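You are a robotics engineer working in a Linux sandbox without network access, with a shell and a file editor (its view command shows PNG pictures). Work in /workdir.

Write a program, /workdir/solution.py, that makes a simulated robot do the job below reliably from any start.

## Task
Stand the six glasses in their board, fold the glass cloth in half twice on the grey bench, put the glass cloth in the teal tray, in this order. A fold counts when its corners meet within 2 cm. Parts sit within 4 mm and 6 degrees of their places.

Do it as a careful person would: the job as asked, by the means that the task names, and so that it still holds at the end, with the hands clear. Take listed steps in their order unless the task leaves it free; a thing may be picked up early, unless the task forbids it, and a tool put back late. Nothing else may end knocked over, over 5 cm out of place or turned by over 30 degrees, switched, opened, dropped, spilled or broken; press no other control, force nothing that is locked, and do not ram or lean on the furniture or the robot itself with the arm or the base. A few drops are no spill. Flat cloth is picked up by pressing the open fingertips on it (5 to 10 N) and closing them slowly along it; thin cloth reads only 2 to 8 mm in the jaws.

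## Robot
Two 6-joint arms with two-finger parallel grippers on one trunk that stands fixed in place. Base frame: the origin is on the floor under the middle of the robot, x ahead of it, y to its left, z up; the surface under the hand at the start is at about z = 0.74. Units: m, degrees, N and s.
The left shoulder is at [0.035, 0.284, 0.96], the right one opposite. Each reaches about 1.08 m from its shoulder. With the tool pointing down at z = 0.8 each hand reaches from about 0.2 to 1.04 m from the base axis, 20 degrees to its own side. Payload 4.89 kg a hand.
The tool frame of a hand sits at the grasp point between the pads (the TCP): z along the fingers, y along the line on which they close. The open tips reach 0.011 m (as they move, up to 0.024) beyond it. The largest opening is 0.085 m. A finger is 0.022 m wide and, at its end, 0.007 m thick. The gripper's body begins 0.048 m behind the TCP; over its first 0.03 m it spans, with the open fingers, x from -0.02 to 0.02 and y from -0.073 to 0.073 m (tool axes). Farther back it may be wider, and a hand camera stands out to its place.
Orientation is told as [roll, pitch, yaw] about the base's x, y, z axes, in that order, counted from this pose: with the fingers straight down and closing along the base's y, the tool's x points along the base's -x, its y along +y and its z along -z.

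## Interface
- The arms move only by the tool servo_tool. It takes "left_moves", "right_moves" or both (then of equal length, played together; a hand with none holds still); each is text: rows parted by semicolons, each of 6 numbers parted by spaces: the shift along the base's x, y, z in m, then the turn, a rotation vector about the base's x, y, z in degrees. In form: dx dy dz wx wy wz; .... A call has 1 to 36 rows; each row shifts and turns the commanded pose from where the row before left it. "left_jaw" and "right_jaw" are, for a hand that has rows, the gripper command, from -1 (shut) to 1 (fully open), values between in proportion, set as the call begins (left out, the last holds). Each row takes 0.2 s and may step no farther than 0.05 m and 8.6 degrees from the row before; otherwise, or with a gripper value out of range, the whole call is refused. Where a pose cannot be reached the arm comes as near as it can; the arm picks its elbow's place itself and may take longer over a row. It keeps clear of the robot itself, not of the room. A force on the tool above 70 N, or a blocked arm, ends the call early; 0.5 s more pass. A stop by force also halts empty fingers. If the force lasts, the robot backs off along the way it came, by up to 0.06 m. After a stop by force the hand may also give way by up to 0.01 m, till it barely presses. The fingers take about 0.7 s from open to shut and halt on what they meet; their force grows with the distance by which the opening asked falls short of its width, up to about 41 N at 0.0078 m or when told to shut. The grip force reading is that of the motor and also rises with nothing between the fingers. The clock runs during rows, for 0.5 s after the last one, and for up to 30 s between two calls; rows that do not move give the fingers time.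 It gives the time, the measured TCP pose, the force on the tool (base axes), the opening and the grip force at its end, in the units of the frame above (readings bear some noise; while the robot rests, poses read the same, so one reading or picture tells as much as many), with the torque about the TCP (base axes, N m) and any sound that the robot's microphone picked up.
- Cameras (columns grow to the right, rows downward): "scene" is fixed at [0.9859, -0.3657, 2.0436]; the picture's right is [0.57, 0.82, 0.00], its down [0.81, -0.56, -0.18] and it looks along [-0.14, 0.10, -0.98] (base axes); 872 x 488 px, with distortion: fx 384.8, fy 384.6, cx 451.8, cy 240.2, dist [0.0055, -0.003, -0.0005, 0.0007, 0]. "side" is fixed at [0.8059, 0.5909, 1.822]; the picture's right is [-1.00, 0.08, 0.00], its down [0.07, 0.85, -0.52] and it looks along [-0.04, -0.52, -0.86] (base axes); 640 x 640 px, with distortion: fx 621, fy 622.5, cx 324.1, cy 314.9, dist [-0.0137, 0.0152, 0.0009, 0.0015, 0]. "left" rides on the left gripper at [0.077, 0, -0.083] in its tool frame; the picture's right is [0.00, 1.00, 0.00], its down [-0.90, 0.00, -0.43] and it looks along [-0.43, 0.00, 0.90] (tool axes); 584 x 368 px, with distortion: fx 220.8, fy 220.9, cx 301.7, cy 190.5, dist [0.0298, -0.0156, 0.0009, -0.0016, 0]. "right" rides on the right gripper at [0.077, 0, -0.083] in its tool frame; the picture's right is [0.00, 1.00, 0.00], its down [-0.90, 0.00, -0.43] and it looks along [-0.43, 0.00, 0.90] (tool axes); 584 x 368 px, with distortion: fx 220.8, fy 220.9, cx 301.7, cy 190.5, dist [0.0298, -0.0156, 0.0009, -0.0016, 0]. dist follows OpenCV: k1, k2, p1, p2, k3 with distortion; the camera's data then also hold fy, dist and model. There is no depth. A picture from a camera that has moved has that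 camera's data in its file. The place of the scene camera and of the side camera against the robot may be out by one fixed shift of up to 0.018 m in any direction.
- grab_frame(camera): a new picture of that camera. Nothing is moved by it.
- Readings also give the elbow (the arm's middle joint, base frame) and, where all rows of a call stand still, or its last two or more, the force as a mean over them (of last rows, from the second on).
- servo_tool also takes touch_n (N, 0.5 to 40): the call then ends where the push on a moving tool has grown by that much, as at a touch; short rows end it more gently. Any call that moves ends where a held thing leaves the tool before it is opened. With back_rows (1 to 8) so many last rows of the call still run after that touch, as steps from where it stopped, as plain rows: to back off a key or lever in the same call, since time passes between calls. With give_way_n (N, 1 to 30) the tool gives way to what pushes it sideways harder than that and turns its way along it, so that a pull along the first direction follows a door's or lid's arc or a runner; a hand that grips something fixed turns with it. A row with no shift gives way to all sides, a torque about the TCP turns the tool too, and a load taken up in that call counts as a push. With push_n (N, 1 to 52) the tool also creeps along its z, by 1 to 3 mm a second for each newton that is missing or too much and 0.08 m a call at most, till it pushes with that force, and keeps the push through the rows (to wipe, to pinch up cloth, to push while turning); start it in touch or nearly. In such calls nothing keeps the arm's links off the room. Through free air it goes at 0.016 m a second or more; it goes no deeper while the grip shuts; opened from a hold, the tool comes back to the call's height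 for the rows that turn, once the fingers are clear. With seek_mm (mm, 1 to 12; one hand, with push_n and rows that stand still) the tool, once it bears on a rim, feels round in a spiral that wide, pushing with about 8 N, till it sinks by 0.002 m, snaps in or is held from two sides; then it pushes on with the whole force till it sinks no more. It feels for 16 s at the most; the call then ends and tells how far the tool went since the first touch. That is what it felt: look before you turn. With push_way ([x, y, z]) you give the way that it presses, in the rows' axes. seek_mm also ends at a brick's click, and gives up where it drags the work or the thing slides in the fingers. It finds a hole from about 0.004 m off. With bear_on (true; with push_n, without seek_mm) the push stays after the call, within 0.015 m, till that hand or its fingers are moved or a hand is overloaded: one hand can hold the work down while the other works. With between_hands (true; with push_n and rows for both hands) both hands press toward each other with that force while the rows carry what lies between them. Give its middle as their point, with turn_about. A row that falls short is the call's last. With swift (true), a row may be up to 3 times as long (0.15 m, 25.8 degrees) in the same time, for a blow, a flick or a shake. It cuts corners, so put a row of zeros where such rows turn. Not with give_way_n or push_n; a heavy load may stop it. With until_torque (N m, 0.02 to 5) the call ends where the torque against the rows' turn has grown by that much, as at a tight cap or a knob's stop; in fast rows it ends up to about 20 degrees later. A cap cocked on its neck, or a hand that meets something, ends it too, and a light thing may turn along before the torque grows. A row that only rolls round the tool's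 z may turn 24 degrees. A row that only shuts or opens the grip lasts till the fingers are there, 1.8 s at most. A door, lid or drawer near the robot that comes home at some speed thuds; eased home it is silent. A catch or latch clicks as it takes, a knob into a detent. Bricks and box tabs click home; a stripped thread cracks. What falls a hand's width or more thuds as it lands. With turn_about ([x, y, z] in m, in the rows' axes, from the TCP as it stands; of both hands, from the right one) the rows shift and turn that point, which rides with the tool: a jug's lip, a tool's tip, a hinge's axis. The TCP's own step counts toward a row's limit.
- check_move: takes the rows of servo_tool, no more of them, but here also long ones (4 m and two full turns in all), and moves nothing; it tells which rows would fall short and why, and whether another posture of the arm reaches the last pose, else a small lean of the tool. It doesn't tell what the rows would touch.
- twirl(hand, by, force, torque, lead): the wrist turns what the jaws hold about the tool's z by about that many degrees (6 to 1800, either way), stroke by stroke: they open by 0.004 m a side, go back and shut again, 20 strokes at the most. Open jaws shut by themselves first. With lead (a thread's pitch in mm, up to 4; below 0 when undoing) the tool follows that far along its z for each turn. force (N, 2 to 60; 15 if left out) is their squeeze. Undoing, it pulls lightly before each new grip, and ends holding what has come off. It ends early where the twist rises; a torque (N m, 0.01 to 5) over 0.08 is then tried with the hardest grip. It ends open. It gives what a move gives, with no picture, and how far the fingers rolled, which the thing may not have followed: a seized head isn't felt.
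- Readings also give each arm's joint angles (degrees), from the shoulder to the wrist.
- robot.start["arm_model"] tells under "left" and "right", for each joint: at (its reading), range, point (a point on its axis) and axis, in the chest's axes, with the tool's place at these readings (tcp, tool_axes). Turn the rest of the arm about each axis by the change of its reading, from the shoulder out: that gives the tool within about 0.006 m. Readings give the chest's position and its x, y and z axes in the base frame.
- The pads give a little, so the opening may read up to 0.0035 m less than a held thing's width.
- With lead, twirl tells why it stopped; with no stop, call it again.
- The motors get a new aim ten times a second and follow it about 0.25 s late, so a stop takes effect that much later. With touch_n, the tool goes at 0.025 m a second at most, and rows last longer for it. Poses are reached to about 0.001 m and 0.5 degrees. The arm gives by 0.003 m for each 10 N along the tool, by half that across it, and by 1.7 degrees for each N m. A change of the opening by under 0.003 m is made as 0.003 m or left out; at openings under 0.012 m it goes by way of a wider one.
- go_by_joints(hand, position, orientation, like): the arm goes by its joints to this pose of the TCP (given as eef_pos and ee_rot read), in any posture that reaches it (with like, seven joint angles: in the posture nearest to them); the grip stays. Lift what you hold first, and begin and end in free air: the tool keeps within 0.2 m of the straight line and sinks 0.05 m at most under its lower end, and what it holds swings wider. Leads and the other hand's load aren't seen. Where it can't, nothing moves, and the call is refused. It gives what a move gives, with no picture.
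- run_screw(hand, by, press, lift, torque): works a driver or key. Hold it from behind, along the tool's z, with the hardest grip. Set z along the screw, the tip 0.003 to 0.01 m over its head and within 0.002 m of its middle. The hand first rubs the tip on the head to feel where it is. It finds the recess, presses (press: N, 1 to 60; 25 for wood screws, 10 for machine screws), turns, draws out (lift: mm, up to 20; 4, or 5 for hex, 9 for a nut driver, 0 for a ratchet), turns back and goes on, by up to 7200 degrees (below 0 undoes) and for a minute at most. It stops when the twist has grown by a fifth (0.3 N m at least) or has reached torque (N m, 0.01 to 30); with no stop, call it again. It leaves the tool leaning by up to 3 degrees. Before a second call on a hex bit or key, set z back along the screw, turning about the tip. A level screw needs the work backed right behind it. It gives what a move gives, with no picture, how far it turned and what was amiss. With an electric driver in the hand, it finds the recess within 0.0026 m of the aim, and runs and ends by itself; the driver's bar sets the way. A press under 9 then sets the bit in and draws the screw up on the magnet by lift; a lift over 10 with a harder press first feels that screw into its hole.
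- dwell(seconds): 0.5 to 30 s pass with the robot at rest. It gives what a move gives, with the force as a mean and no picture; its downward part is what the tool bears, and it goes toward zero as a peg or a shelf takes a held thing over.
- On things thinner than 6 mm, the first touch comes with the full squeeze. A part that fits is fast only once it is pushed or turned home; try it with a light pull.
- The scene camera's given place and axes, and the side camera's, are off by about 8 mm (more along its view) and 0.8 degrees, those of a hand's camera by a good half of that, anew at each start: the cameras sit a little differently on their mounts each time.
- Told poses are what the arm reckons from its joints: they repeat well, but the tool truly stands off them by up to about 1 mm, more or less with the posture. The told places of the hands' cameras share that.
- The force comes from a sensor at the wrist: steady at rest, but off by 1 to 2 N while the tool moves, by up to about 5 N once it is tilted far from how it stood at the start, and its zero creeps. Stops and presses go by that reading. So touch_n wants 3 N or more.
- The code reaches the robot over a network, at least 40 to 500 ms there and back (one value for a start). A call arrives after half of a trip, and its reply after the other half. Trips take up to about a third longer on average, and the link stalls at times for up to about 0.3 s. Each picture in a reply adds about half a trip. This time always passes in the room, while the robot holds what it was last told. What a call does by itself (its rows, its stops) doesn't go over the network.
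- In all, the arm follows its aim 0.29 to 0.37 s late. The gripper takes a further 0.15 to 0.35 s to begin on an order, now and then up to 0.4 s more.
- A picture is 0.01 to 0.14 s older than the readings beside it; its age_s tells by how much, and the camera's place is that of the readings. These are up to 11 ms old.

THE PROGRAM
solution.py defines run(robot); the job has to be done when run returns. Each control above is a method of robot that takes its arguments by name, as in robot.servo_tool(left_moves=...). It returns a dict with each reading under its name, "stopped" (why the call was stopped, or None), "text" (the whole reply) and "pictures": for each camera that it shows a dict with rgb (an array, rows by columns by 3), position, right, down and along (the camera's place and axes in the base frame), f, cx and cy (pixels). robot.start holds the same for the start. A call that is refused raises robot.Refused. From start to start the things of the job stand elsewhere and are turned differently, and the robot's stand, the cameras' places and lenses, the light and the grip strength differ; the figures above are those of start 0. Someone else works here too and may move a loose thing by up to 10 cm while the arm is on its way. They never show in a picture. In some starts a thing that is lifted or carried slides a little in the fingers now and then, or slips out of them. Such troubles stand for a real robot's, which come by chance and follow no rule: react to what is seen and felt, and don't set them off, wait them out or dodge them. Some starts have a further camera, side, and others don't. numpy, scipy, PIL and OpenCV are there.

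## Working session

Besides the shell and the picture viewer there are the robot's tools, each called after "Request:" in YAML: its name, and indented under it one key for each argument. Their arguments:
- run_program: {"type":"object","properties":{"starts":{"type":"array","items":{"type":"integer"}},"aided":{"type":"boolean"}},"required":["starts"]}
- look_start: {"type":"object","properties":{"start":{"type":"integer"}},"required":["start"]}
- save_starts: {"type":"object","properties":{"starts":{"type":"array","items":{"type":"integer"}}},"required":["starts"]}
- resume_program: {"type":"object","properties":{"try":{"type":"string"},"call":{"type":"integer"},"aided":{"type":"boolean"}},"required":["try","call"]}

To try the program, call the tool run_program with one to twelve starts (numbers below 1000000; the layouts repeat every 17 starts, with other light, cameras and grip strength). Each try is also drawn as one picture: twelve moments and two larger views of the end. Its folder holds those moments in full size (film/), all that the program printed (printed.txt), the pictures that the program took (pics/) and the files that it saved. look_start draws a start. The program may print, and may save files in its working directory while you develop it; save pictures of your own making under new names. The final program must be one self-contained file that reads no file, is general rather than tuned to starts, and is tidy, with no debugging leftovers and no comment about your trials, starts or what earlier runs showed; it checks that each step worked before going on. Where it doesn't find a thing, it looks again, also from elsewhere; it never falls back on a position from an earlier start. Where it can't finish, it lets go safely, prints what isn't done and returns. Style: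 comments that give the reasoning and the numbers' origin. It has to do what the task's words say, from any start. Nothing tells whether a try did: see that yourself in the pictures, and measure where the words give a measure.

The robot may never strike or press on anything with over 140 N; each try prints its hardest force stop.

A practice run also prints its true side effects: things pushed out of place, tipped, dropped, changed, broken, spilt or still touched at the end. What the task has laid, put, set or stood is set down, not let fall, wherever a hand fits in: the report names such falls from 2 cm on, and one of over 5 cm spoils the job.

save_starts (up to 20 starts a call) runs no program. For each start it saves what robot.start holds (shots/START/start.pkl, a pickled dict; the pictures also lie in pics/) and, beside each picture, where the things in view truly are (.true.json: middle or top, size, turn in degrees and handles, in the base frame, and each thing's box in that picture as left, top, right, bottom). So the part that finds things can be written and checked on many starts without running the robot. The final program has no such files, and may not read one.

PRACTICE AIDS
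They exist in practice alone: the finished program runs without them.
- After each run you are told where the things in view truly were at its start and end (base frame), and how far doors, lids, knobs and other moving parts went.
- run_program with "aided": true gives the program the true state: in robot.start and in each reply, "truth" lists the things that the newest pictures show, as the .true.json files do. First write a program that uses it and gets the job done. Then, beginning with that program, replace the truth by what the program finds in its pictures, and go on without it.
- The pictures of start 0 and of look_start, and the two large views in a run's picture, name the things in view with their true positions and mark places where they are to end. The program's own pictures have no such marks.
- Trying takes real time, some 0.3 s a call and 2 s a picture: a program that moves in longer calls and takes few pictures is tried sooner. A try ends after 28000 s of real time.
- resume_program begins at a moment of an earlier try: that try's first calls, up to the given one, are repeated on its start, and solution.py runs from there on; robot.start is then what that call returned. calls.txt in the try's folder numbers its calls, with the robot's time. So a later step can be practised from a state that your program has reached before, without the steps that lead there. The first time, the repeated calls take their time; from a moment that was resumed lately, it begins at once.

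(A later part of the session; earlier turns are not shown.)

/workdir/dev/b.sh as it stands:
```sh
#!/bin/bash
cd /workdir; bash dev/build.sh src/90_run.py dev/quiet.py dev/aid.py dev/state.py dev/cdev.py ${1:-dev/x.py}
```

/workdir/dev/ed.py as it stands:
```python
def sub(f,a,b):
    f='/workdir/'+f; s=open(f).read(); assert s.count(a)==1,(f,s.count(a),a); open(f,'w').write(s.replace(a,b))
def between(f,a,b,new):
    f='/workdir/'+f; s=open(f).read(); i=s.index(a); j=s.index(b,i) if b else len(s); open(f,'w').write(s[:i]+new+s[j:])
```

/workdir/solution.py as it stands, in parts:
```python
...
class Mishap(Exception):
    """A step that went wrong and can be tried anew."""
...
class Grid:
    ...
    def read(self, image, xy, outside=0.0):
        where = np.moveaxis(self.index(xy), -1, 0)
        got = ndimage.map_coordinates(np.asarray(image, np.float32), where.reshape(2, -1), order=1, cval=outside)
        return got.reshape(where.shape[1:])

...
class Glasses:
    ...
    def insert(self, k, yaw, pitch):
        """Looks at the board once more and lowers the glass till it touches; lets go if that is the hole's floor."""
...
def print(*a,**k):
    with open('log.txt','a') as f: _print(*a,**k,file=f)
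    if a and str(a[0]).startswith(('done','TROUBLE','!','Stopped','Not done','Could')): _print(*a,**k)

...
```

```bash
cd /workdir && grep -n "holding" old/src_v5/60_cloth.py | head -20; diff <(cat old/src_v5/[1-4]*.py) <(cat src/[1-4]*.py); cut -c1-190 runs/063_start93/log.txt; cut -c1-190 runs/063_start100/log.txt
```

```text
30:        self.holding = []
358:        self.holding = list(poses)
370:            self.holding = []
421:        self.holding = list(marks)
440:        if stopped or not all(self.holds(h) for h in self.holding):
499:        hands, self.holding = self.holding, []
512:        self.holding = [h for h in self.holding if self.holds(h)]
513:        if not self.holding:
515:        for h in set(HANDS) - set(self.holding):
521:        for h in self.holding:
523:            over = middle + (0.0, 0.12 * SIDE[h] * (len(self.holding) == 2))
729c729
<         # Cloth may hang a little over the bench's near edge; the floor that is seen there is dim.
---
>         # Cloth may hang a little over the bench's near and left edges; the floor that is seen there is dim.
731c731
<         overhanging = (self.top(-0.04, grid) & (grid.xy[..., 0] < self.edge + 0.004)
---
>         overhanging = (self.top(-0.05, grid) & ((grid.xy[..., 0] < self.edge + 0.004) | (grid.xy[..., 1] > self.left - 0.004))
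rectangle 0.87
rectangle 0.67
calibrated right [ 0.8179 -0.3445 -1.2147 -0.0017  0.0029  0.0011  0.0005  0.0011 -0.0023] 0.9514091350826045
calibrated left [ 1.0883  0.2048 80.5247  0.0037  0.0013 -0.0064  0.0012 -0.0009 -0.0035] 0.8574821852731591
rectangle 0.89
  hole 0 0.66 0.22 6.9  hole 1 0.61 0.15 2.1  hole 2 0.56 0.20 3.1  hole 3 0.64 0.00 0.0  hole 4 0.74 0.00 0.0  hole 5 0.92 0.00 0.0  covered 0.00 share 0.75
  spot [0.6649 0.1521] 1.00  spot [0.7081 0.3424] 0.91  spot [0.7695 0.2127] 0.84  spot [0.8462 0.3169] 0.84  spot [0.9389 0.3122] 0.77  spot [0.724  0.0587] 0.75  spot [ 1.206 -0.33 ] 0.00
  stock set() 6 []
rectangle 0.91
  hole 0 0.62 0.20 5.4  hole 1 0.63 0.20 2.1  hole 2 0.54 0.22 1.2  hole 3 0.67 0.22 8.0  hole 4 0.72 0.00 0.0  hole 5 0.95 0.16 11.5  covered 0.00 share 0.76
  spot [0.6645 0.1514] 0.92  spot [0.7693 0.2122] 0.92  spot [0.8462 0.3176] 0.89  spot [0.7237 0.0578] 0.88  spot [0.7078 0.3432] 0.86  spot [0.9396 0.3118] 0.85  spot [ 1.206 -0.302] 0.00
  stock set() 6 []
plan [0.9396 0.3118] 3 -24 15.0 15.0
  rim [ 0.0065 -0.7734] 0.56
  rim [0.8851 0.1273] 0.55
  board [-0.1301 -0.2664] 0.96
  seat -0.0 True
plan [0.8462 0.3176] 1 -24 -5.0 -5.0
  rim [ 0.4372 -1.2842] 0.66
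  rim [ 0.6572 -0.0553] 0.60
  board [1.3157 0.3793] 0.92
  seat -0.6 True
plan [0.7693 0.2122] 5 -24 -45.0 -45.0
  rim [ 0.4941 -0.3805] 0.68
  rim [ 0.9094 -0.3852] 0.51
  board [ 0.7606 -0.1617] 0.43
rectangle 0.66
  hole 0 0.60 0.20 5.6  hole 1 0.11 0.76 1.0  hole 2 0.53 0.24 1.1  hole 3 0.14 0.98 1.6  hole 4 0.72 0.00 0.0  hole 5 0.95 0.09 3.3  covered 0.00 share 0.77
  spot [0.7075 0.3418] 0.92  spot [0.77   0.2126] 0.86  spot [0.6648 0.1523] 0.75  spot [0.7241 0.0597] 0.54  spot [ 1.202 -0.31 ] 0.00
  stock {1, 3} 3 [array([0.722, 0.062])]
plan [0.77   0.2126] 5 -24 -45.0 -45.0
  rim [ 0.5288 -0.7571] 0.62
  rim [ 0.4105 -0.1876] 0.58
  board [ 0.7614 -0.2698] 0.39
rectangle 0.65
  hole 0 0.60 0.22 5.7  hole 1 0.11 0.78 0.8  hole 2 0.54 0.20 1.1  hole 3 0.14 1.00 1.7  hole 4 0.72 0.00 0.0  hole 5 0.96 0.07 4.1  covered 0.00 share 0.79
  spot [0.6646 0.1517] 1.00  spot [0.708  0.3423] 0.92  spot [0.7707 0.2129] 0.88  spot [0.7239 0.059 ] 0.71
  stock {1, 3} 4 []
plan [0.7707 0.2129] 5 -24 -45.0 -45.0
  rim [ 0.1632 -0.6891] 0.66
  rim [ 0.9719 -0.3327] 0.56
  board [ 6.9768 -1.0034] 0.44
  seat -0.3 True
rectangle 0.56
  hole 0 0.66 0.22 5.0  hole 1 0.12 0.78 1.1  hole 2 0.58 0.20 1.0  hole 3 0.15 1.00 1.8  hole 4 0.78 0.00 0.0  hole 5 0.28 0.73 0.5  covered 0.00 share 0.76
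  spot [0.6648 0.1514] 0.96  spot [0.724  0.0578] 0.93  spot [0.7078 0.3432] 0.89  spot [ 1.206 -0.346] 0.00
  stock {1, 3, 5} 3 []
rectangle 0.52
  hole 0 0.66 0.22 5.8  hole 1 0.12 0.80 1.1  hole 2 0.58 0.24 1.0  hole 3 0.15 1.00 1.8  hole 4 0.80 0.00 0.0  hole 5 0.28 0.76 0.6  covered 0.00 share 0.76
  spot [0.7075 0.3418] 0.92  spot [0.665 0.152] 0.71  spot [0.7241 0.0596] 0.59  spot [ 1.202 -0.314] 0.00
  stock {1, 3, 5} 3 []
rectangle 0.52
  hole 0 0.67 0.22 5.7  hole 1 0.12 0.76 1.2  hole 2 0.58 0.24 1.6  hole 3 0.14 1.00 1.8  hole 4 0.80 0.00 0.0  hole 5 0.27 0.78 0.6  covered 0.00 share 0.75
  spot [0.6648 0.1521] 1.00  spot [0.708  0.3423] 0.97  spot [0.7243 0.0588] 0.71  spot [ 1.206 -0.29 ] 0.00
  stock {1, 3, 5} 3 []
rectangle 0.56
  hole 0 0.67 0.22 5.2  hole 1 0.12 0.78 1.0  hole 2 0.58 0.17 0.9  hole 3 0.15 1.00 1.8  hole 4 0.77 0.00 0.0  hole 5 0.29 0.71 0.6  covered 0.00 share 0.75
  spot [0.6651 0.1511] 0.88  spot [0.7241 0.0578] 0.88  spot [0.7078 0.3428] 0.83
  stock {1, 3, 5} 3 []
rectangle 0.53
  hole 0 0.65 0.22 5.1  hole 1 0.12 0.78 1.1  hole 2 0.60 0.24 1.1  hole 3 0.16 1.00 1.7  hole 4 0.80 0.00 0.0  hole 5 0.30 0.74 0.4  covered 0.00 share 0.75
  spot [0.7077 0.3417] 0.91  spot [0.6651 0.1518] 0.79  spot [0.7241 0.0591] 0.59  spot [ 1.202 -0.318] 0.00
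  stock {1, 3, 5} 3 []
rectangle 0.52
  hole 0 0.67 0.22 5.8  hole 1 0.12 0.76 1.2  hole 2 0.58 0.20 1.2  hole 3 0.15 0.98 1.8  hole 4 0.78 0.00 0.0  hole 5 0.29 0.73 0.4  covered 0.00 share 0.75
  spot [0.665 0.152] 1.00  spot [0.7084 0.3425] 0.94  spot [0.7243 0.0586] 0.74  spot [ 1.206 -0.334] 0.00
  stock {1, 3, 5} 3 []
rectangle 0.56
  hole 0 0.65 0.18 5.4  hole 1 0.11 0.76 1.0  hole 2 0.58 0.24 1.4  hole 3 0.15 1.00 1.8  hole 4 0.78 0.00 0.0  hole 5 0.29 0.67 0.3  covered 0.00 share 0.76
  spot [0.6644 0.1513] 0.96  spot [0.7238 0.0579] 0.93  spot [0.7078 0.343 ] 0.86
  stock {1, 3, 5} 3 []
rectangle 0.52
  hole 0 0.65 0.20 5.5  hole 1 0.12 0.76 1.1  hole 2 0.58 0.24 1.4  hole 3 0.15 0.98 1.7  hole 4 0.80 0.00 0.0  hole 5 0.28 0.73 0.5  covered 0.00 share 0.75
  spot [0.7075 0.3415] 0.91  spot [0.6649 0.152 ] 0.75  spot [0.7241 0.0593] 0.59  spot [ 1.202 -0.31 ] 0.00
  stock {1, 3, 5} 3 []
rectangle 0.52
  hole 0 0.65 0.22 5.7  hole 1 0.12 0.80 1.1  hole 2 0.59 0.24 1.4  hole 3 0.15 1.00 1.7  hole 4 0.79 0.00 0.0  hole 5 0.29 0.76 0.4  covered 0.00 share 0.75
  spot [0.7079 0.3419] 0.97  spot [0.6649 0.1525] 0.92  spot [0.724  0.0589] 0.74  spot [ 1.206 -0.326] 0.00
  stock {1, 3, 5} 3 []
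rectangle 0.56
  hole 0 0.66 0.20 5.4  hole 1 0.12 0.78 1.2  hole 2 0.59 0.24 1.3  hole 3 0.15 0.98 1.6  hole 4 0.80 0.00 0.0  hole 5 0.29 0.78 0.6  covered 0.00 share 0.75
  spot [0.6647 0.1513] 1.00  spot [0.7237 0.0577] 0.88  spot [0.7079 0.3433] 0.83
  stock {1, 3, 5} 3 []
rectangle 0.53
  hole 0 0.65 0.20 5.9  hole 1 0.12 0.76 1.1  hole 2 0.58 0.20 1.2  hole 3 0.15 0.98 1.7  hole 4 0.79 0.00 0.0  hole 5 0.29 0.73 0.4  covered 0.00 share 0.74
  spot [0.665  0.1517] 0.92  spot [0.7077 0.3419] 0.92  spot [0.7244 0.0601] 0.54  spot [ 1.202 -0.31 ] 0.00
  stock {1, 3, 5} 2 [array([0.722, 0.062])]
  fallen [ 0.7243  0.0578  0.7702  1.1744 -1.4133] 1.8375476899597556 [0.77, 0.2, 0.18, 0.21, 0.23, 0.21, 0.17, 0.23]
  grasp [  0.7246   0.0575   0.7982   0.      -0.     129.727 ] 0 1.8375476899597556 [  0.7938   0.1584   0.854    0.9188  -1.5914 120.    ]
rectangle 0.52
  hole 0 0.67 0.20 5.6  hole 1 0.12 0.78 1.1  hole 2 0.59 0.24 1.1  hole 3 0.15 0.98 1.7  hole 4 0.79 0.00 0.0  hole 5 0.29 0.74 0.5  covered 0.00 share 0.76
  spot [0.708  0.3426] 0.97  spot [0.6649 0.1521] 0.96  spot [0.7929 0.1581] 0.94  spot [ 1.206 -0.334] 0.00
  stock {1, 3, 5} 3 []
Stopped: only 3 of the six glasses stand in the board
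Not done: stand the six glasses in the board; fold the cloth twice and lay it in the tray; see that the glasses still stand in the board
done 201 488.5
rectangle 0.86
rectangle 0.51
calibrated right [ 0.838  -0.2746 -7.0174 -0.001  -0.0002 -0.0095  0.0002  0.0025 -0.0062] 0.9535864978902954
calibrated left [  1.0427   0.3243 -10.848   -0.0024  -0.0015   0.0003  -0.0051  -0.008    0.0012] 0.9762611275964391
rectangle 0.91
  hole 0 0.70 0.19 4.5  hole 1 0.95 0.21 3.9  hole 2 0.45 0.19 3.1  hole 3 0.74 0.17 2.6  hole 4 0.46 0.00 0.0  hole 5 0.79 0.00 0.0  covered 0.15 share 0.74
  spot [0.8135 0.3306] 0.96  spot [0.7047 0.2909] 0.91  spot [0.86   0.4537] 0.89  spot [0.656  0.1974] 0.85  spot [0.7225 0.52  ] 0.81  spot [0.8103 0.5427] 0.77
  stock set() 6 []
plan [0.86   0.4537] 3 -24 20.0 20.0
  rim [ 0.1786 -1.5353] 0.64
  rim [0.6101 0.2233] 0.72
  board [ 0.0358 -0.3595] 0.99
  seat -0.1 True
plan [0.8135 0.3306] 2 -24 25.0 25.0
  rim [ 0.3589 -0.1631] 0.70
  rim [0.7073 0.5107] 0.68
  board [0.285  0.0261] 0.99
  seat 0.1 True
plan [0.8103 0.5427] 1 -8 25.0 25.0
  rim [-0.0165 -0.9418] 0.73
  rim [ 0.2462 -0.1974] 0.70
  board [ 0.7539 -0.4238] 0.80
  seat 0.1 True
plan [0.7047 0.2909] 0 -8 35.0 35.0
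  rim [ 0.3943 -0.6527] 0.71
  rim [-0.1275 -0.0905] 0.61
  board [1.3662 0.2814] 0.99
  seat -0.4 True
rectangle 0.61
  hole 0 0.24 0.70 2.8  hole 1 0.26 0.62 1.2  hole 2 0.06 0.90 1.2  hole 3 0.26 0.90 0.3  hole 4 0.55 0.13 4.3  hole 5 0.93 0.17 5.8  covered 0.00 share 0.86
  spot [0.6565 0.1966] 0.92  spot [0.7232 0.5201] 0.71  spot [0.7231 0.5201] 0.69
  stock {0, 1, 2, 3} 2 []
rectangle 0.47
  hole 0 0.24 0.70 2.8  hole 1 0.28 0.62 1.3  hole 2 -0.04 0.88 1.3  hole 3 0.26 0.90 0.3  hole 4 0.55 0.00 0.0  hole 5 0.92 0.17 9.5  covered 0.00 share 0.80
  spot [0.6565 0.1974] 0.92  spot [0.7225 0.5199] 0.80
  stock {0, 1, 2, 3} 2 []
rectangle 0.53
  hole 0 0.24 0.70 2.7  hole 1 0.29 0.63 1.2  hole 2 -0.01 0.87 1.2  hole 3 0.27 0.89 0.3  hole 4 0.54 0.00 0.0  hole 5 0.90 0.17 10.5  covered 0.00 share 0.80
  spot [0.656  0.1973] 0.88  spot [0.7232 0.5198] 0.78  spot [ 0.8315 -0.0397] 0.29
  stock {0, 1, 2, 3} 2 []
rectangle 0.61
  hole 0 0.24 0.70 2.7  hole 1 0.29 0.64 1.2  hole 2 0.06 0.87 1.2  hole 3 0.27 0.92 0.4  hole 4 0.55 0.00 0.0  hole 5 0.91 0.15 5.2  covered 0.00 share 0.85
  spot [0.6566 0.1968] 0.85  spot [0.723  0.5202] 0.61  spot [0.723  0.5202] 0.61
  stock {0, 1, 2, 3} 2 []
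rectangle 0.46
  hole 0 0.23 0.70 2.8  hole 1 0.28 0.70 1.5  hole 2 -0.08 0.87 1.2  hole 3 0.27 0.89 0.3  hole 4 0.55 0.00 0.0  hole 5 0.93 0.00 0.0  covered 0.00 share 0.68
  spot [0.6564 0.1978] 0.92  spot [0.7222 0.5197] 0.85  spot [ 0.816  -0.0473] 0.31  spot [ 0.7413 -0.0233] 0.31
  stock {0, 1, 2, 3} 2 []
rectangle 0.53
  hole 0 0.22 0.70 2.6  hole 1 0.28 0.57 1.0  hole 2 0.06 0.89 1.2  hole 3 0.26 0.89 0.4  hole 4 0.53 0.11 6.4  hole 5 0.90 0.15 6.3  covered 0.00 share 0.86
  spot [0.6568 0.1967] 0.81  spot [0.7229 0.5198] 0.74  spot [ 0.83   -0.0377] 0.32
  stock {0, 1, 2, 3} 2 []
rectangle 0.61
  hole 0 0.24 0.70 2.6  hole 1 0.27 0.64 1.3  hole 2 -0.08 0.88 1.2  hole 3 0.25 0.90 0.3  hole 4 0.55 0.00 0.0  hole 5 0.93 0.09 5.8  covered 0.00 share 0.62
  spot [0.6566 0.1967] 0.85  spot [0.723  0.5197] 0.72  spot [0.723  0.5196] 0.71  spot [ 0.829  -0.0506] 0.42  spot [ 0.7122 -0.0255] 0.39  spot [ 1.1855 -0.2092] 0.25
  stock {0, 1, 2, 3} 2 []
rectangle 0.47
  hole 0 0.24 0.70 2.7  hole 1 0.28 0.65 1.2  hole 2 -0.06 0.87 1.2  hole 3 0.26 0.89 0.3  hole 4 0.55 0.00 0.0  hole 5 0.92 0.00 0.0  covered 0.00 share 0.78
  spot [0.6566 0.1974] 1.00  spot [0.7221 0.52  ] 0.85  spot [ 1.194 -0.226] 0.00
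  stock {0, 1, 2, 3} 2 []
rectangle 0.53
  hole 0 0.23 0.72 2.6  hole 1 0.26 0.62 1.1  hole 2 0.09 0.89 1.2  hole 3 0.27 0.89 0.3  hole 4 0.53 0.20 3.9  hole 5 0.91 0.15 12.0  covered 0.00 share 0.86
  spot [0.7226 0.5198] 0.81  spot [0.6564 0.1969] 0.81  spot [ 0.8294 -0.0365] 0.27
  stock {0, 1, 2, 3} 2 []
rectangle 0.61
  hole 0 0.25 0.70 2.7  hole 1 0.27 0.66 1.3  hole 2 0.10 0.89 1.3  hole 3 0.25 0.90 0.3  hole 4 0.53 0.13 7.8  hole 5 0.92 0.17 6.0  covered 0.00 share 0.97
  spot [0.6565 0.1966] 0.88  spot [0.7229 0.5202] 0.68  spot [0.7228 0.5202] 0.68
  stock {0, 1, 2, 3} 2 []
rectangle 0.47
  hole 0 0.23 0.72 2.5  hole 1 0.28 0.61 1.2  hole 2 -0.08 0.87 1.2  hole 3 0.26 0.89 0.4  hole 4 0.53 0.00 0.0  hole 5 0.93 0.00 0.0  covered 0.00 share 0.65
  spot [0.6567 0.1976] 0.92  spot [0.7223 0.5197] 0.82  spot [ 0.8148 -0.0481] 0.33  spot [ 1.194 -0.222] 0.00
  stock {0, 1, 2, 3} 2 []
rectangle 0.54
  hole 0 0.22 0.70 2.5  hole 1 0.28 0.64 1.3  hole 2 -0.06 0.90 1.2  hole 3 0.26 0.90 0.3  hole 4 0.53 0.00 0.0  hole 5 0.93 0.15 6.0  covered 0.00 share 0.78
  spot [0.6566 0.197 ] 0.81  spot [0.7227 0.5198] 0.78
  stock {0, 1, 2, 3} 2 []
rectangle 0.61
  hole 0 0.24 0.70 2.7  hole 1 0.28 0.60 1.2  hole 2 -0.08 0.88 1.2  hole 3 0.26 0.90 0.4  hole 4 0.55 0.00 0.0  hole 5 0.93 0.00 0.0  covered 0.00 share 0.68
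  spot [0.6566 0.1965] 0.85  spot [0.7228 0.52  ] 0.69  spot [0.7229 0.5199] 0.68  spot [ 0.8299 -0.0497] 0.42  spot [ 1.1856 -0.2142] 0.30
  stock {0, 1, 2, 3} 2 []
rectangle 0.47
  hole 0 0.22 0.74 2.5  hole 1 0.29 0.63 1.3  hole 2 0.08 0.91 1.2  hole 3 0.26 0.89 0.3  hole 4 0.53 0.00 0.0  hole 5 0.92 0.15 10.6  covered 0.00 share 0.89
  spot [0.6561 0.1974] 1.00  spot [0.7226 0.5201] 0.82  spot [ 0.8158 -0.0474] 0.33  spot [ 1.198 -0.222] 0.00
  stock {0, 1, 2, 3} 2 []
rectangle 0.54
  hole 0 0.23 0.70 2.7  hole 1 0.26 0.64 1.3  hole 2 -0.08 0.88 1.2  hole 3 0.26 0.90 0.3  hole 4 0.55 0.00 0.0  hole 5 0.92 0.00 0.0  covered 0.00 share 0.60
  spot [0.6563 0.1972] 0.88  spot [0.7225 0.5199] 0.82  spot [0.7225 0.5198] 0.79  spot [ 0.8291 -0.0376] 0.26  spot [ 1.198 -0.238] 0.00
  stock {0, 1, 2, 3} 2 []
Stopped: only 4 of the six glasses stand in the board
Not done: stand the six glasses in the board; fold the cloth twice and lay it in the tray; see that the glasses still stand in the board
done 171 430.8
```

```bash
cd /workdir && cat src/40_glasses.py
```

```text
# ---------------------------------------------------------------- the glasses

GRASP_OPENING = 0.066       # 10 mm to spare on each side of a rim
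RELEASE_OPENING = 0.052     # frees a glass and still fits between its neighbours in the board
FALLEN_OPENING = 0.06
SEAT = TOP + BOARD[2] - HOLE_DEPTH
# A glass travels round the other glasses instead of over them, so that a slip is a short fall. This
# height still passes over the board if the glass has slid down to the ends of the pads.
CARRY = TOP + 0.046
PITCHES = (0, -8, -16, 16, 24, 32, 40, 46, 50)      # upright if it can be; far holes need the fingers swung outward
LYING = 90 - math.degrees(math.atan2(RIM_RADIUS - FOOT_RADIUS, GLASS_HEIGHT))     # the lean of a fallen glass


def hand_points(opening):
    """The hand as points in the tool's axes: the fingers, the body and the camera."""
    boxes = finger_boxes(opening) + [((-0.02, 0.02), (-0.073, 0.073), (-0.078, -0.048)),
                                     ((-0.04, 0.04), (-0.06, 0.06), (-0.13, -0.078)),
                                     ((0.052, 0.102), (-0.025, 0.025), (-0.11, -0.063))]
    points = []
    for box in boxes:
        step = 0.006 if box[2][1] > 0 else 0.014
        points += itertools.product(*[np.linspace(a, b, math.ceil((b - a) / step) + 1) for a, b in box])
    return np.array(points)


def clearance(p, points, obstacles):
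    """Least distance between the hand at a pose and things the size of a glass (x, y, height)."""
    obstacles = np.reshape(obstacles, (-1, 3))
    obstacles = obstacles[np.linalg.norm(obstacles[:, :2] - p[:2], axis=1) < 0.2]
    world = p[:3] + points @ axes(p).T
    aside = np.linalg.norm(world[:, None, :2] - obstacles[:, :2], axis=2) - RIM_RADIUS
    return float(np.maximum(aside, world[:, None, 2] - obstacles[:, 2]).min(initial=1.0))


def holding(xy, foot, yaw, pitch):
    """The pose that holds an upright glass: its rim 4 mm behind the TCP leaves 26 mm of pad below the rim.

    The hand may be pitched about the line on which the jaws close; above zero the camera is uppermost.
    It then holds the rim nearer the tips, which keeps the fingers' links above the neighbouring glasses.
    """
    rim = (0.0, 0.0, -0.004 + 0.012 * abs(math.sin(math.radians(pitch))))
    return placed(at(xy, foot + GLASS_HEIGHT), rim, yaw, -pitch * heading(yaw))


class Glasses:
    """Stands the glasses in the board with the left hand, on whose side they are."""

    hand = "left"

    def __init__(self, arms, eyes, bench):
        self.arms, self.eyes, self.bench = arms, eyes, bench
        self.linkage = arms.linkage[self.hand]
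        self.loose, self.strays, self.filled, self.heap = [], [], set(), None
        self.misses, self.drawn = [], 0.0

    def stand_all(self):
        """Works on while all goes as planned; after any surprise, and at the end, it looks at everything anew."""
        for round_ in range(16):
            try:
                self.take_stock(round_)
                if len(self.filled) == 6:
                    return
                if self.draw_board_near():
                    continue
                plan = self.plan()
                if plan is None and self.strays:
                    self.right_glass(self.strays[round_ % len(self.strays)])
                while plan is not None and self.stand_one(*plan):
                    plan = self.plan()
            except Mishap as mishap:
                print("!mishap", str(mishap)[:60])  # DEV
                self.put_down()
        raise Trouble("only %d of the six glasses stand in the board" % len(self.filled))

    def take_stock(self, round_):
        """Finds the board, the glasses in it, those on the bench, and those that are neither (strays)."""
        bench, grid = self.bench, self.bench.grid
        for aside in np.roll((0.28, 0.18, 0.38), -round_):
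            views = bench.overview([self.hand], aside)
            if bench.find_board(views):
                break
        else:
            raise Trouble("the board was not found")
        covered = self.read_board(self.eyes.look_at(self.hand, at(bench.board, SEAT + 0.03), 0.25))
        self.heap = largest_patch(bench.cloth_map(views, grid, TOP + 0.015)[0] > 0.5)
        on_board = grid.depth(grid.fill(rectangle(bench.board, BOARD)))
        self.loose, self.strays = [], []
        for view in views:
            self.hide_seated(view)
        found = [(*fit_rim(views, spot, span=0.024), spot) for spot in bench.glass_spots(views)]
        for xy, share, spot in sorted(found, key=lambda f: -f[1]):
            print("  spot", xy, "%.2f" % share, end="")  # DEV
            known = [holes_of(bench.board)[k] for k in self.filled] + self.loose + self.strays
            if len(known) < 6 and share > 0.2 and all(norm(xy - other) > 0.04 for other in known):
                standing = share > 0.55 and grid.read(on_board, xy) < -FOOT_RADIUS and not self.doubted(xy)
                (self.loose if standing else self.strays).append(xy if standing else spot)
        if len(self.filled) + len(self.loose) < 6 and covered is not None:
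            self.strays.append(covered)
        print("\n  stock", self.filled, len(self.loose), self.strays)  # DEV

    def read_board(self, view):
        """Tells from above which holes are filled; gives a place where something else covers the wood, or None."""
        bench, grid = self.bench, self.bench.grid
        bench.board = fit_board([view], bench.board)[0]
        on_board = grid.depth(grid.fill(rectangle(bench.board, BOARD))) > 0.006
        wood = np.percentile(grid.mosaic([view], wooden, TOP + BOARD[2])[0][on_board], 90)
        self.filled = set()
        for k, hole in enumerate(holes_of(bench.board)):
            # A glass's thick foot takes all the tint out of the wood under it; a sheen takes half at the most.
            foot = np.percentile(view.sample(view.yellow, view.project(at(hole + circle(0.006), SEAT + 0.012))), 30)
            xy, share = fit_rim([view], hole, SEAT)
            print("  hole %d %.2f %.2f %.1f" % (k, foot / wood, share, 1000 * norm(xy - hole)), end="")  # DEV
            if share > max(0.3, 1.1 * foot / wood) and norm(xy - hole) < 0.006:
                self.filled.add(k)
        self.hide_seated(view)
        place, share = fit_board([view], bench.board, (4, 3))
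        if share > 0.6:
            bench.board = place
        tint, seen = grid.mosaic([view], wooden, TOP + BOARD[2])
        covered = ndimage.gaussian_filter(1.0 * (tint < 0.4 * wood) * on_board * seen, 2.0)
        print("  covered %.2f share %.2f" % (covered.max(), share))  # DEV
        return grid.peak(covered) if covered.max() > 0.4 else None

    def hide_seated(self, view):
        for k in self.filled:
            view.hide(glass_vertices(at(holes_of(self.bench.board)[k], SEAT + GLASS_HEIGHT / 2)), 2)

    def doubted(self, xy, times=2):
        """True where close looks have failed so many times to find what was expected."""
        return sum(norm(xy - place) < 0.03 for place in self.misses) >= times

    def empty_holes(self):
        """The numbers of the empty holes in the order to fill them.

        The far and the middle ones come first, as the hand is least free there. But a hole may only be
        left till later if the hand still fits between the glasses that will then stand round it.
        """
        holes = holes_of(self.bench.board)
        waiting = sorted(set(range(6)) - self.filled,
                         key=lambda k: norm(holes[k] - self.linkage.base[:2]) - 0.3 * norm(holes[k] - self.bench.board[:2]))

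        def can_wait(k):
            others = [at(holes[j], SEAT + GLASS_HEIGHT) for j in self.filled | set(waiting) if j != k]
            return any(self.yaws(holes[k], SEAT, pitch, others, RELEASE_OPENING) for pitch in PITCHES)

        order = []
        while waiting:
            order.insert(0, next(filter(can_wait, waiting), waiting[0]))
            waiting.remove(order[0])
        return order

    def obstacles(self, but=None):
        """The glasses, and the cloth as discs of their size, each as x, y and height."""
        holes, grid = holes_of(self.bench.board), self.bench.grid
        cloth = grid.xy[::4, ::4][grid.depth(self.heap)[::4, ::4] > RIM_RADIUS]
        return np.vstack([at(cloth, TOP + 0.05)] + [at(holes[k], SEAT + GLASS_HEIGHT) for k in self.filled]
                         + [at(xy, TOP + GLASS_HEIGHT) for xy in self.loose + self.strays if xy is not but])

    def yaws(self, xy, foot, pitch, obstacles, opening):
        """The yaws at which the hand reaches a glass here and clears its neighbours, with the clearance."""
        points, found = hand_points(opening), []
        for yaw in np.arange(-200.0, 185.0, 5.0):
            p = holding(xy, foot, yaw, pitch)
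            if self.linkage.reaches(p) and self.linkage.reaches(raised(p, 0.06)):
                found.append((yaw, clearance(p, points, obstacles)))
        return [(yaw, room) for yaw, room in found if room > 0.002]

    def route(self, start, goal, obstacles):
        """A smooth way for a carried glass: clear of the others, over the bench, little of it over the board."""
        grid = self.bench.grid
        pulls = np.array([r * heading(a) for r in (0.05, 0.13, 0.25) for a in range(0, 360, 24)])
        t = np.linspace(0.0, 1.0, 41)[:, None]
        ways = ((1 - t) ** 3 * start + 3 * t * (1 - t) ** 2 * (start + pulls)[:, None, None]
                + 3 * t ** 2 * (1 - t) * (goal + pulls)[None, :, None] + t ** 3 * goal).reshape(-1, len(t), 2)
        apart = np.linalg.norm(grid.xy[:, :, None] - obstacles[:, :2], axis=3).min(2, initial=1.0)
        # Two rims touch at 0.046 m; the fingertips pass above them.
        cost = (1 + 60 * np.clip(0.085 - apart, 0, 1) + 4 * grid.fill(rectangle(self.bench.board, BOARD))
                + 150 * np.clip(0.05 - grid.depth(self.bench.top()), 0, 1))
        lengths = np.linalg.norm(np.diff(ways, axis=1), axis=2)
        total = np.sum(lengths * grid.read(cost, ways[:, 1:], 99.0), axis=1)
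        ends = min(0.054, grid.read(apart, start) - 0.003)
        total[grid.read(apart, ways).min(1) < ends] = np.inf
        return ways[np.argmin(total)] if np.isfinite(total.min()) else None

    def plan(self):
        """The next glass, its hole, the hand's pitch, and the poses that carry it there; or None."""
        holes = holes_of(self.bench.board)
        for k in self.empty_holes():
            for glass in sorted(self.loose, key=lambda xy: norm(xy - holes[k])):
                obstacles = self.obstacles(but=glass)
                way = self.route(glass, holes[k], obstacles)
                if way is None:
                    continue
                along = np.r_[0.0, np.cumsum(np.linalg.norm(np.diff(way, axis=0), axis=1))]
                for pitch in PITCHES:
                    puts = self.yaws(holes[k], SEAT, pitch, obstacles, RELEASE_OPENING)
                    takes = self.yaws(glass, TOP, pitch, obstacles, GRASP_OPENING) if puts else []
                    # Little turning is good, but a millimetre of room is worth 15 degrees of it.
                    pairs = sorted((abs(put - take) + 0.3 * abs(take - self.arms.aim[self.hand][5])
                                    - 15000 * (min(room, 0.01) + min(more_room, 0.012)), take, put)
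                                   for put, room in puts for take, more_room in takes)
                    for _, take, put in pairs[:30]:
                        poses = [holding(xy, CARRY, take + (put - take) * s, pitch)
                                 for xy, s in zip(way, along / along[-1])]
                        if all(self.linkage.reaches(p, 0.006) for p in poses):
                            return glass, k, pitch, np.array(poses)
        return None

    def stand_one(self, glass, k, pitch, way):
        """Takes one glass to its hole; False after any surprise."""
        arms, hand = self.arms, self.hand
        print("plan", glass, k, pitch, way[0, 5], way[-1, 5])  # DEV
        xy = self.aim_at(glass, way[0, 5], pitch)
        if xy is None:
            self.misses.append(glass)
            return False
        if not self.take(holding(xy, TOP, way[0, 5], pitch)):
            return False
        way[:, :2] += np.linspace(1.0, 0.0, len(way))[:, None] * (xy - glass)
        if arms.go({hand: way}, speed=0.14, ramp=2, wait=1) or not self.holds():
            self.put_down()
            return False
        if not self.insert(k, way[-1, 5], pitch):
            if self.holds():
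                arms.go({hand: way[::-1]}, speed=0.14, ramp=2)
            self.put_down()
            return False
        self.loose = [other for other in self.loose if other is not glass]
        self.filled.add(k)
        return True

    def aim_at(self, glass, yaw, pitch):
        """Comes down over a glass, looking, till two looks agree on where it stands; None if it is not there."""
        xy = glass
        self.arms.travel({self.hand: raised(holding(xy, TOP, yaw, pitch), 0.06)}, {self.hand: GRASP_OPENING})
        for look in range(4):
            seen, share = fit_rim([self.eyes.look(self.hand)], xy, span=0.008)
            print("  rim", 1000 * (seen - xy), "%.2f" % share)  # DEV
            if share < 0.35 or norm(seen - glass) > 0.01:
                break
            if look and norm(seen - xy) < 0.0015:
                return seen
            xy = seen
            # The fingertips stay a centimetre above the rim.
            self.arms.go({self.hand: raised(holding(xy, TOP, yaw, pitch), 0.034)}, speed=0.1, wait=1)
        return None

    def take(self, grasp, opening=GRASP_OPENING):
        """Lowers the open fingers round a glass and grips it."""
        if not self.arms.go({self.hand: grasp}, ramp=0, touch_n=5):
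            self.arms.grip({self.hand: 0.032}, wait=3)      # 8 mm short of the width gives the full grip
            if self.holds():
                return True
        self.leave(opening)
        return False

    def holds(self):
        return 0.036 < self.arms.width(self.hand) < 0.049

    def put_down(self):
        """Lowers what the hand still holds till it touches, and leaves it."""
        if self.holds():
            self.arms.go({self.hand: raised(self.arms.aim[self.hand], -0.12)}, ramp=0, touch_n=4)
        self.leave(RELEASE_OPENING + 0.006 if self.holds() else None)

    def leave(self, opening):
        if opening:
            self.arms.grip({self.hand: opening}, wait=2)
        self.arms.go({self.hand: raised(self.arms.aim[self.hand], 0.06)}, speed=0.12, wait=1)
        self.arms.resync([self.hand])

    def insert(self, k, yaw, pitch):
        """Looks at the board once more and lowers the glass till it touches; lets go if that is the hole's floor."""
        arms, hand = self.arms, self.hand
        view, known = self.eyes.look(hand), holes_of(self.bench.board)[k]
        self.hide_seated(view)
        view.hide(glass_vertices(at(known, CARRY + GLASS_HEIGHT / 2)), 2)
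        place, share = fit_board([view], self.bench.board, (12, 6, 3))
        hole = holes_of(place)[k]
        print("  board", 1000 * (hole - known), "%.2f" % share)  # DEV
        if share < 0.5:
            # The board may have been moved. If two looks from above have since found it here, it is only hidden.
            self.misses.append(known)
            if not self.doubted(known, 3):
                return False
            hole = known
        elif norm(hole - known) < 0.002:
            hole = (hole + known) / 2       # only part of the board is in view, so both looks count
        seated = holding(hole, SEAT, yaw, pitch)
        arms.go({hand: raised(seated, CARRY - SEAT)}, speed=0.05)
        touched = arms.go({hand: raised(seated, -0.006)}, ramp=0, touch_n=4)
        print("  seat %.1f" % (1000 * (arms.aim[hand][2] - seated[2])), bool(touched))  # DEV
        # A glass that stops high has met the board's top or has slid in the fingers: it is taken anew.
        if not self.holds() or arms.aim[hand][2] > seated[2] + HOLE_DEPTH / 2:
            arms.go({hand: raised(seated, CARRY - SEAT)}, speed=0.05)
            return False
        self.leave(RELEASE_OPENING)
        return True

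    def find_fallen(self, spot):
        """The middle of a stray glass and the way its mouth leans, from three views; None if none is there."""
        target = at(spot, TOP + 0.03)
        views = [self.eyes.look_at(self.hand, target, 0.2, None, slant) for slant in ((0, 0), (8, 22), (8, -22))]
        for view in views:
            self.hide_seated(view)
        # The height of its middle and its lean: upright or lying, on the bench or the board, or askew in a hole.
        ways = [(0.03, 0.0), (0.02, LYING)]
        if norm(spot - self.bench.board[:2]) < 0.15:
            ways += [(0.05, 0.0), (0.04, LYING), (0.038, 45.0)]
        seeds = []
        for height, tilt in ways:
            for angle in range(0, 360 if tilt else 1, 15):
                middle, lean = at(spot, TOP + height), tilt * heading(angle)
                score, shift = best_shift(views, glass_vertices(middle, lean), glassy, 0.044)
                seeds.append((score, np.r_[middle + shift, lean]))
        fits = [fit_outline(views, lambda p: glass_vertices(p[:3], p[3:]), seed, (0.01, 0.01, 0.002, 6.0, 6.0),
                            glassy, 0.03, (6, 4, 3)) for _, seed in sorted(seeds, key=lambda s: -s[0])[:8]]
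        numbers, share = max(fits, key=lambda f: f[1])
        print("  fallen", numbers, norm(numbers[3:]), [round(f[1], 2) for f in fits])  # DEV
        return (numbers[:3], numbers[3:]) if share > 0.35 else None

    def right_glass(self, spot):
        """Takes a stray glass across its axis, turns it upright in the air and sets it on a free place."""
        arms, hand = self.arms, self.hand
        found = self.find_fallen(spot)
        self.misses = [place for place in self.misses if norm(place - spot) > 0.05]
        obstacles = self.obstacles(but=spot)
        chosen = found and self.grasp_across(*found, obstacles)
        if not chosen:
            return
        grasp, pitch, last_pitch = chosen
        last = self.free_place(grasp, last_pitch, obstacles)
        print("  grasp", grasp, pitch, last_pitch, last)  # DEV
        if last is None:
            return
        # The pitch changes evenly in the hand's own axes, so that the jaws' line ends level.
        first = shifted(grasp, up=last[2] - grasp[2])
        way = np.linspace(first, last, 12)
        for p, s in zip(way, np.linspace(0.0, 1.0, 12)):
            roll = (1 - s) * (grasp[3:5] @ across(heading(grasp[5])))
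            p[3:5] = roll * across(heading(p[5])) - (pitch + s * (last_pitch - pitch)) * heading(p[5])
        way = [p if self.linkage.reaches(p) else self.linkage.eased(p[:3], (0, 0, 0), p[5], p[3:5]) for p in way]
        arms.travel({hand: raised(grasp, 0.05)}, {hand: FALLEN_OPENING})
        if self.take(grasp, FALLEN_OPENING):
            arms.go({hand: [p for p in way if p is not None]}, speed=0.12, ramp=2)
            self.put_down()

    def grasp_across(self, middle, lean, obstacles):
        """The best pose across a stray glass, its pitch, and the pitch that then stands it up; or None."""
        grid, tilt, points = self.bench.grid, norm(lean), hand_points(FALLEN_OPENING)
        grip = middle + swing(-lean).apply([0.0, 0.0, 0.014])
        on_board = grid.depth(grid.fill(rectangle(self.bench.board, BOARD)))
        options = []
        # With the camera on the side of the mouth (sense 1) more pitch raises the mouth; else less does.
        # The hand may also roll a little round the glass, for reach or for room.
        for sense, pitch, roll, askew in itertools.product((1, -1), (-32, -24, -12, 0, 12, 24, 36, 50),
                                                           (0, -8, 8, -16, 16), (0, -12, 12)):
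            yaw = nearest_turn(bearing(-sense * lean) + askew, bearing(self.linkage.outward(grip)))
            grasp = placed(grip, (0, 0, 0.014), yaw, roll * across(heading(yaw)) - pitch * heading(yaw))
            if not (self.linkage.reaches(grasp) and self.linkage.reaches(raised(grasp, 0.08), 0.0)):
                continue
            world = grasp[:3] + points @ axes(grasp).T
            floor = TOP + BOARD[2] * (grid.read(on_board, world) > -0.004)
            if clearance(grasp, points, obstacles) > 0.002 and np.min(world[:, 2] - floor) > 0.003:
                last_pitch = float(np.clip(pitch + sense * tilt, -28, 50))
                left_over = tilt - abs(last_pitch - pitch)
                # A glass that leans by less than 15 degrees settles on its foot. One that cannot be turned
                # so far from here is only laid where there is room for another go.
                options.append((left_over + 100 * (left_over > 15) + 0.1 * abs(pitch) + 0.2 * (abs(askew) + abs(roll)),
                                grasp, pitch, last_pitch if left_over <= 15 else pitch))
        return min(options, key=lambda o: o[0])[1:] if options else None

    def free_place(self, grasp, pitch, obstacles):
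        """A pose with this pitch 0.1 m over a free and handy place of the bench, or None."""
        grid, points = self.bench.grid, hand_points(GRASP_OPENING)
        room = np.minimum.reduce([np.linalg.norm(grid.xy[:, :, None] - obstacles[:, :2], axis=3).min(2, initial=1.0),
                                  grid.depth(self.bench.top()) + 0.01,
                                  0.02 - grid.depth(grid.fill(rectangle(self.bench.board, BOARD)))])
        handy = np.linalg.norm(grid.xy - self.linkage.base[:2], axis=2) < 0.78
        free = grid.peak(np.minimum(room, 0.13) - 0.15 * np.linalg.norm(grid.xy - grasp[:2], axis=2) + handy)
        poses = [placed(at(free, TOP + 0.1), (0, 0, 0.014), yaw, -pitch * heading(yaw)) for yaw in range(-160, 161, 20)]
        poses = [p for p in poses if self.linkage.reaches(p) and self.linkage.reaches(raised(p, -0.07))]
        return max(poses, default=None,
                   key=lambda p: min(clearance(raised(p, -0.07), points, obstacles), 0.02) - 1e-5 * abs(p[5] - grasp[5]))

    def draw_board_near(self):
        """If a hole is out of reach, draws the board nearer by a hole, as little as will do; True if it did."""
        arms, hand, board = self.arms, self.hand, self.bench.board
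        holes = [holes_of(board)[k] for k in self.empty_holes()]
        farthest = max(holes, key=lambda h: norm(h - self.linkage.base[:2]))
        handle = min(holes, key=lambda h: unit(h - board[:2]) @ self.linkage.outward(board))
        way = unit(handle - board[:2])
        for pull in np.arange(0.0, 0.046 - self.drawn, 0.005):
            if self.yaws(farthest + pull * way, SEAT, 50 if self.drawn else 46, [], RELEASE_OPENING):
                break
        else:
            raise Trouble("the far holes of the board are out of reach")
        if pull == 0:
            return False
        pull += 0.004
        # The shut fingertips (22 mm by 16) go 7 mm into the hole (39 mm), and have 8 mm of play to its wall.
        yaw = nearest_turn(bearing(way) + 90, 0.0, 180.0)
        inside = self.linkage.eased(at(handle, TOP + BOARD[2] + 0.03), (0, 0, tip_reach(0)), yaw)
        arms.travel({hand: inside}, {hand: 0.0})
        if not arms.go({hand: raised(inside, -0.035)}, ramp=0, touch_n=5):
            arms.go({hand: shifted(arms.aim[hand], (pull + 0.008) * way)}, speed=0.03)
            arms.go({hand: shifted(arms.aim[hand], -0.008 * way)}, speed=0.03)
            self.drawn += pull
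        self.leave(None)
        return True
```

```bash
cd /workdir && sed -i 's/\bPITCHES\b/PINCH_PITCHES/' src/60_cloth.py src/50_sheet.py && python3 - <<'E'
import sys; sys.path.insert(0,'dev')
from ed import *
F='src/60_cloth.py'
sub(F,'''        self.holding = list(poses)
''','''        self.holding += poses
''')
sub(F,'''            self.holding = []
            raise Mishap("the pinch missed")''','''            self.holding = [h for h in self.holding if h not in poses]
            raise Mishap("the pinch missed")''')
E
cat >> dev/b.sh <<'E'
python3 - <<'P'
import ast,glob,collections
t=ast.parse(''.join(open(f).read() for f in sorted(glob.glob('/workdir/src/*.py'))))
def names(body):
    for n in body:
        if isinstance(n,(ast.FunctionDef,ast.ClassDef)): yield n.name
        if isinstance(n,ast.Assign): yield from (x.id for k in n.targets for x in ast.walk(k) if isinstance(x,ast.Name))
for b in [t.body]+[n.body for n in t.body if isinstance(n,ast.ClassDef)]:
    d=[k for k,v in collections.Counter(names(b)).items() if v>1]
    if d: print('DUPLICATE',d)
P
python3 -m pyflakes solution.py 2>/dev/null | head
E
bash dev/b.sh; for s in 88 90 91 98; do echo == $s; grep -B5 -A2 "force on the tool passed" runs/063_start$s/log.txt | cut -c1-200 | head -9; done
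```

```text
== 88
  span 0.440 pull 1.2
  span 0.448 pull 1.3
  span 0.456 pull 2.1
[369 t=749 real=2035] taut [[0.642, 0.241, 1.058], [0.662, 0.073, 0.883], [0.649, -0.289, 1.059], [0.639, -0.127, 0.873]] open 0.16 top 1.081 
  lane y 0.040 inside 0.050 room 0.031 slant 0
   [371 t=755.3] STOP stopped in row 11 (right hand): the force on the tool passed its limit at 95 N (the readin
!mishap stopped in row 11 (right hand): the force on the tool passed
  lane y -0.020 inside 0.060 room 0.050 slant 0
[386 t=790 real=2173] found [[0.689, 0.204, 0.741], [0.704, 0.019, 0.75], [0.771, -0.105, 0.741], [0.707, 0.009, 0.741]] open 0.25 top 0.801 
== 90
  span 0.440 pull 1.4
  span 0.448 pull 2.4
[260 t=598 real=1542] taut [[0.601, 0.231, 1.055], [0.614, 0.09, 0.857], [0.614, -0.275, 0.984], [0.603, -0.165, 0.916]] open 0.12 top 1.083 
  lane y -0.040 inside 0.050 room 0.020 slant 0
[264 t=612 real=1611] drawn [[0.747, 0.175, 0.741], [0.68, 0.02, 0.741], [0.62, -0.293, 0.987], [0.631, -0.187, 0.895]] open 0.15 top 1.072 
   [265 t=613.8] STOP stopped in row 1 (left hand): the force on the tool passed its limit at 70 N (the readings
[269 t=621 real=1652] partly [[0.484, -0.205, 0.741], [0.642, -0.173, 0.741], [0.655, -0.308, 0.741], [0.657, -0.268, 0.741]] open 0.21 top 0.805 
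[272 t=628 real=1660] found [[0.484, -0.205, 0.741], [0.642, -0.173, 0.741], [0.655, -0.308, 0.741], [0.657, -0.268, 0.741]] open 0.21 top 0.805 
== 91
  span 0.432 pull 0.9
  span 0.440 pull 1.0
  span 0.448 pull 1.7
[405 t=768 real=2164] taut [[0.545, -0.155, 0.891], [0.553, -0.274, 1.035], [0.521, 0.131, 0.937], [0.542, 0.225, 1.064]] open 0.23 top 1.089 
  lane y 0.080 inside 0.050 room 0.006 slant 0
   [406 t=770.6] STOP stopped in row 8 (right hand): the force on the tool passed its limit at 70 N (the reading
!mishap stopped in row 8 (right hand): the force on the tool passed 
  lane y 0.020 inside 0.060 room 0.056 slant 0
[421 t=802 real=2254] found [[0.527, 0.087, 0.741], [0.663, 0.045, 0.741], [0.51, 0.027, 0.743], [0.584, 0.235, 0.744]] open 0.25 top 0.784 
== 98
  span 0.422 pull 0.9
  span 0.430 pull 1.1
  span 0.438 pull 2.1
[293 t=612 real=1685] taut [[0.529, 0.05, 0.886], [0.546, 0.224, 1.055], [0.556, -0.109, 0.858], [0.536, -0.257, 1.011]] open 0.18 top 1.09 
  lane y -0.020 inside 0.004 room 0.000 slant 15
   [295 t=617.5] STOP stopped in row 6 (right hand): the force on the tool passed its limit at 70 N (the reading
!mishap stopped in row 6 (right hand): the force on the tool passed 
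  lane y -0.020 inside 0.060 room 0.028 slant 0
[310 t=652 real=1816] found [[0.569, 0.053, 0.741], [0.583, 0.196, 0.743], [0.56, 0.019, 0.748], [0.575, -0.099, 0.741]] open 0.29 top 0.783 
```

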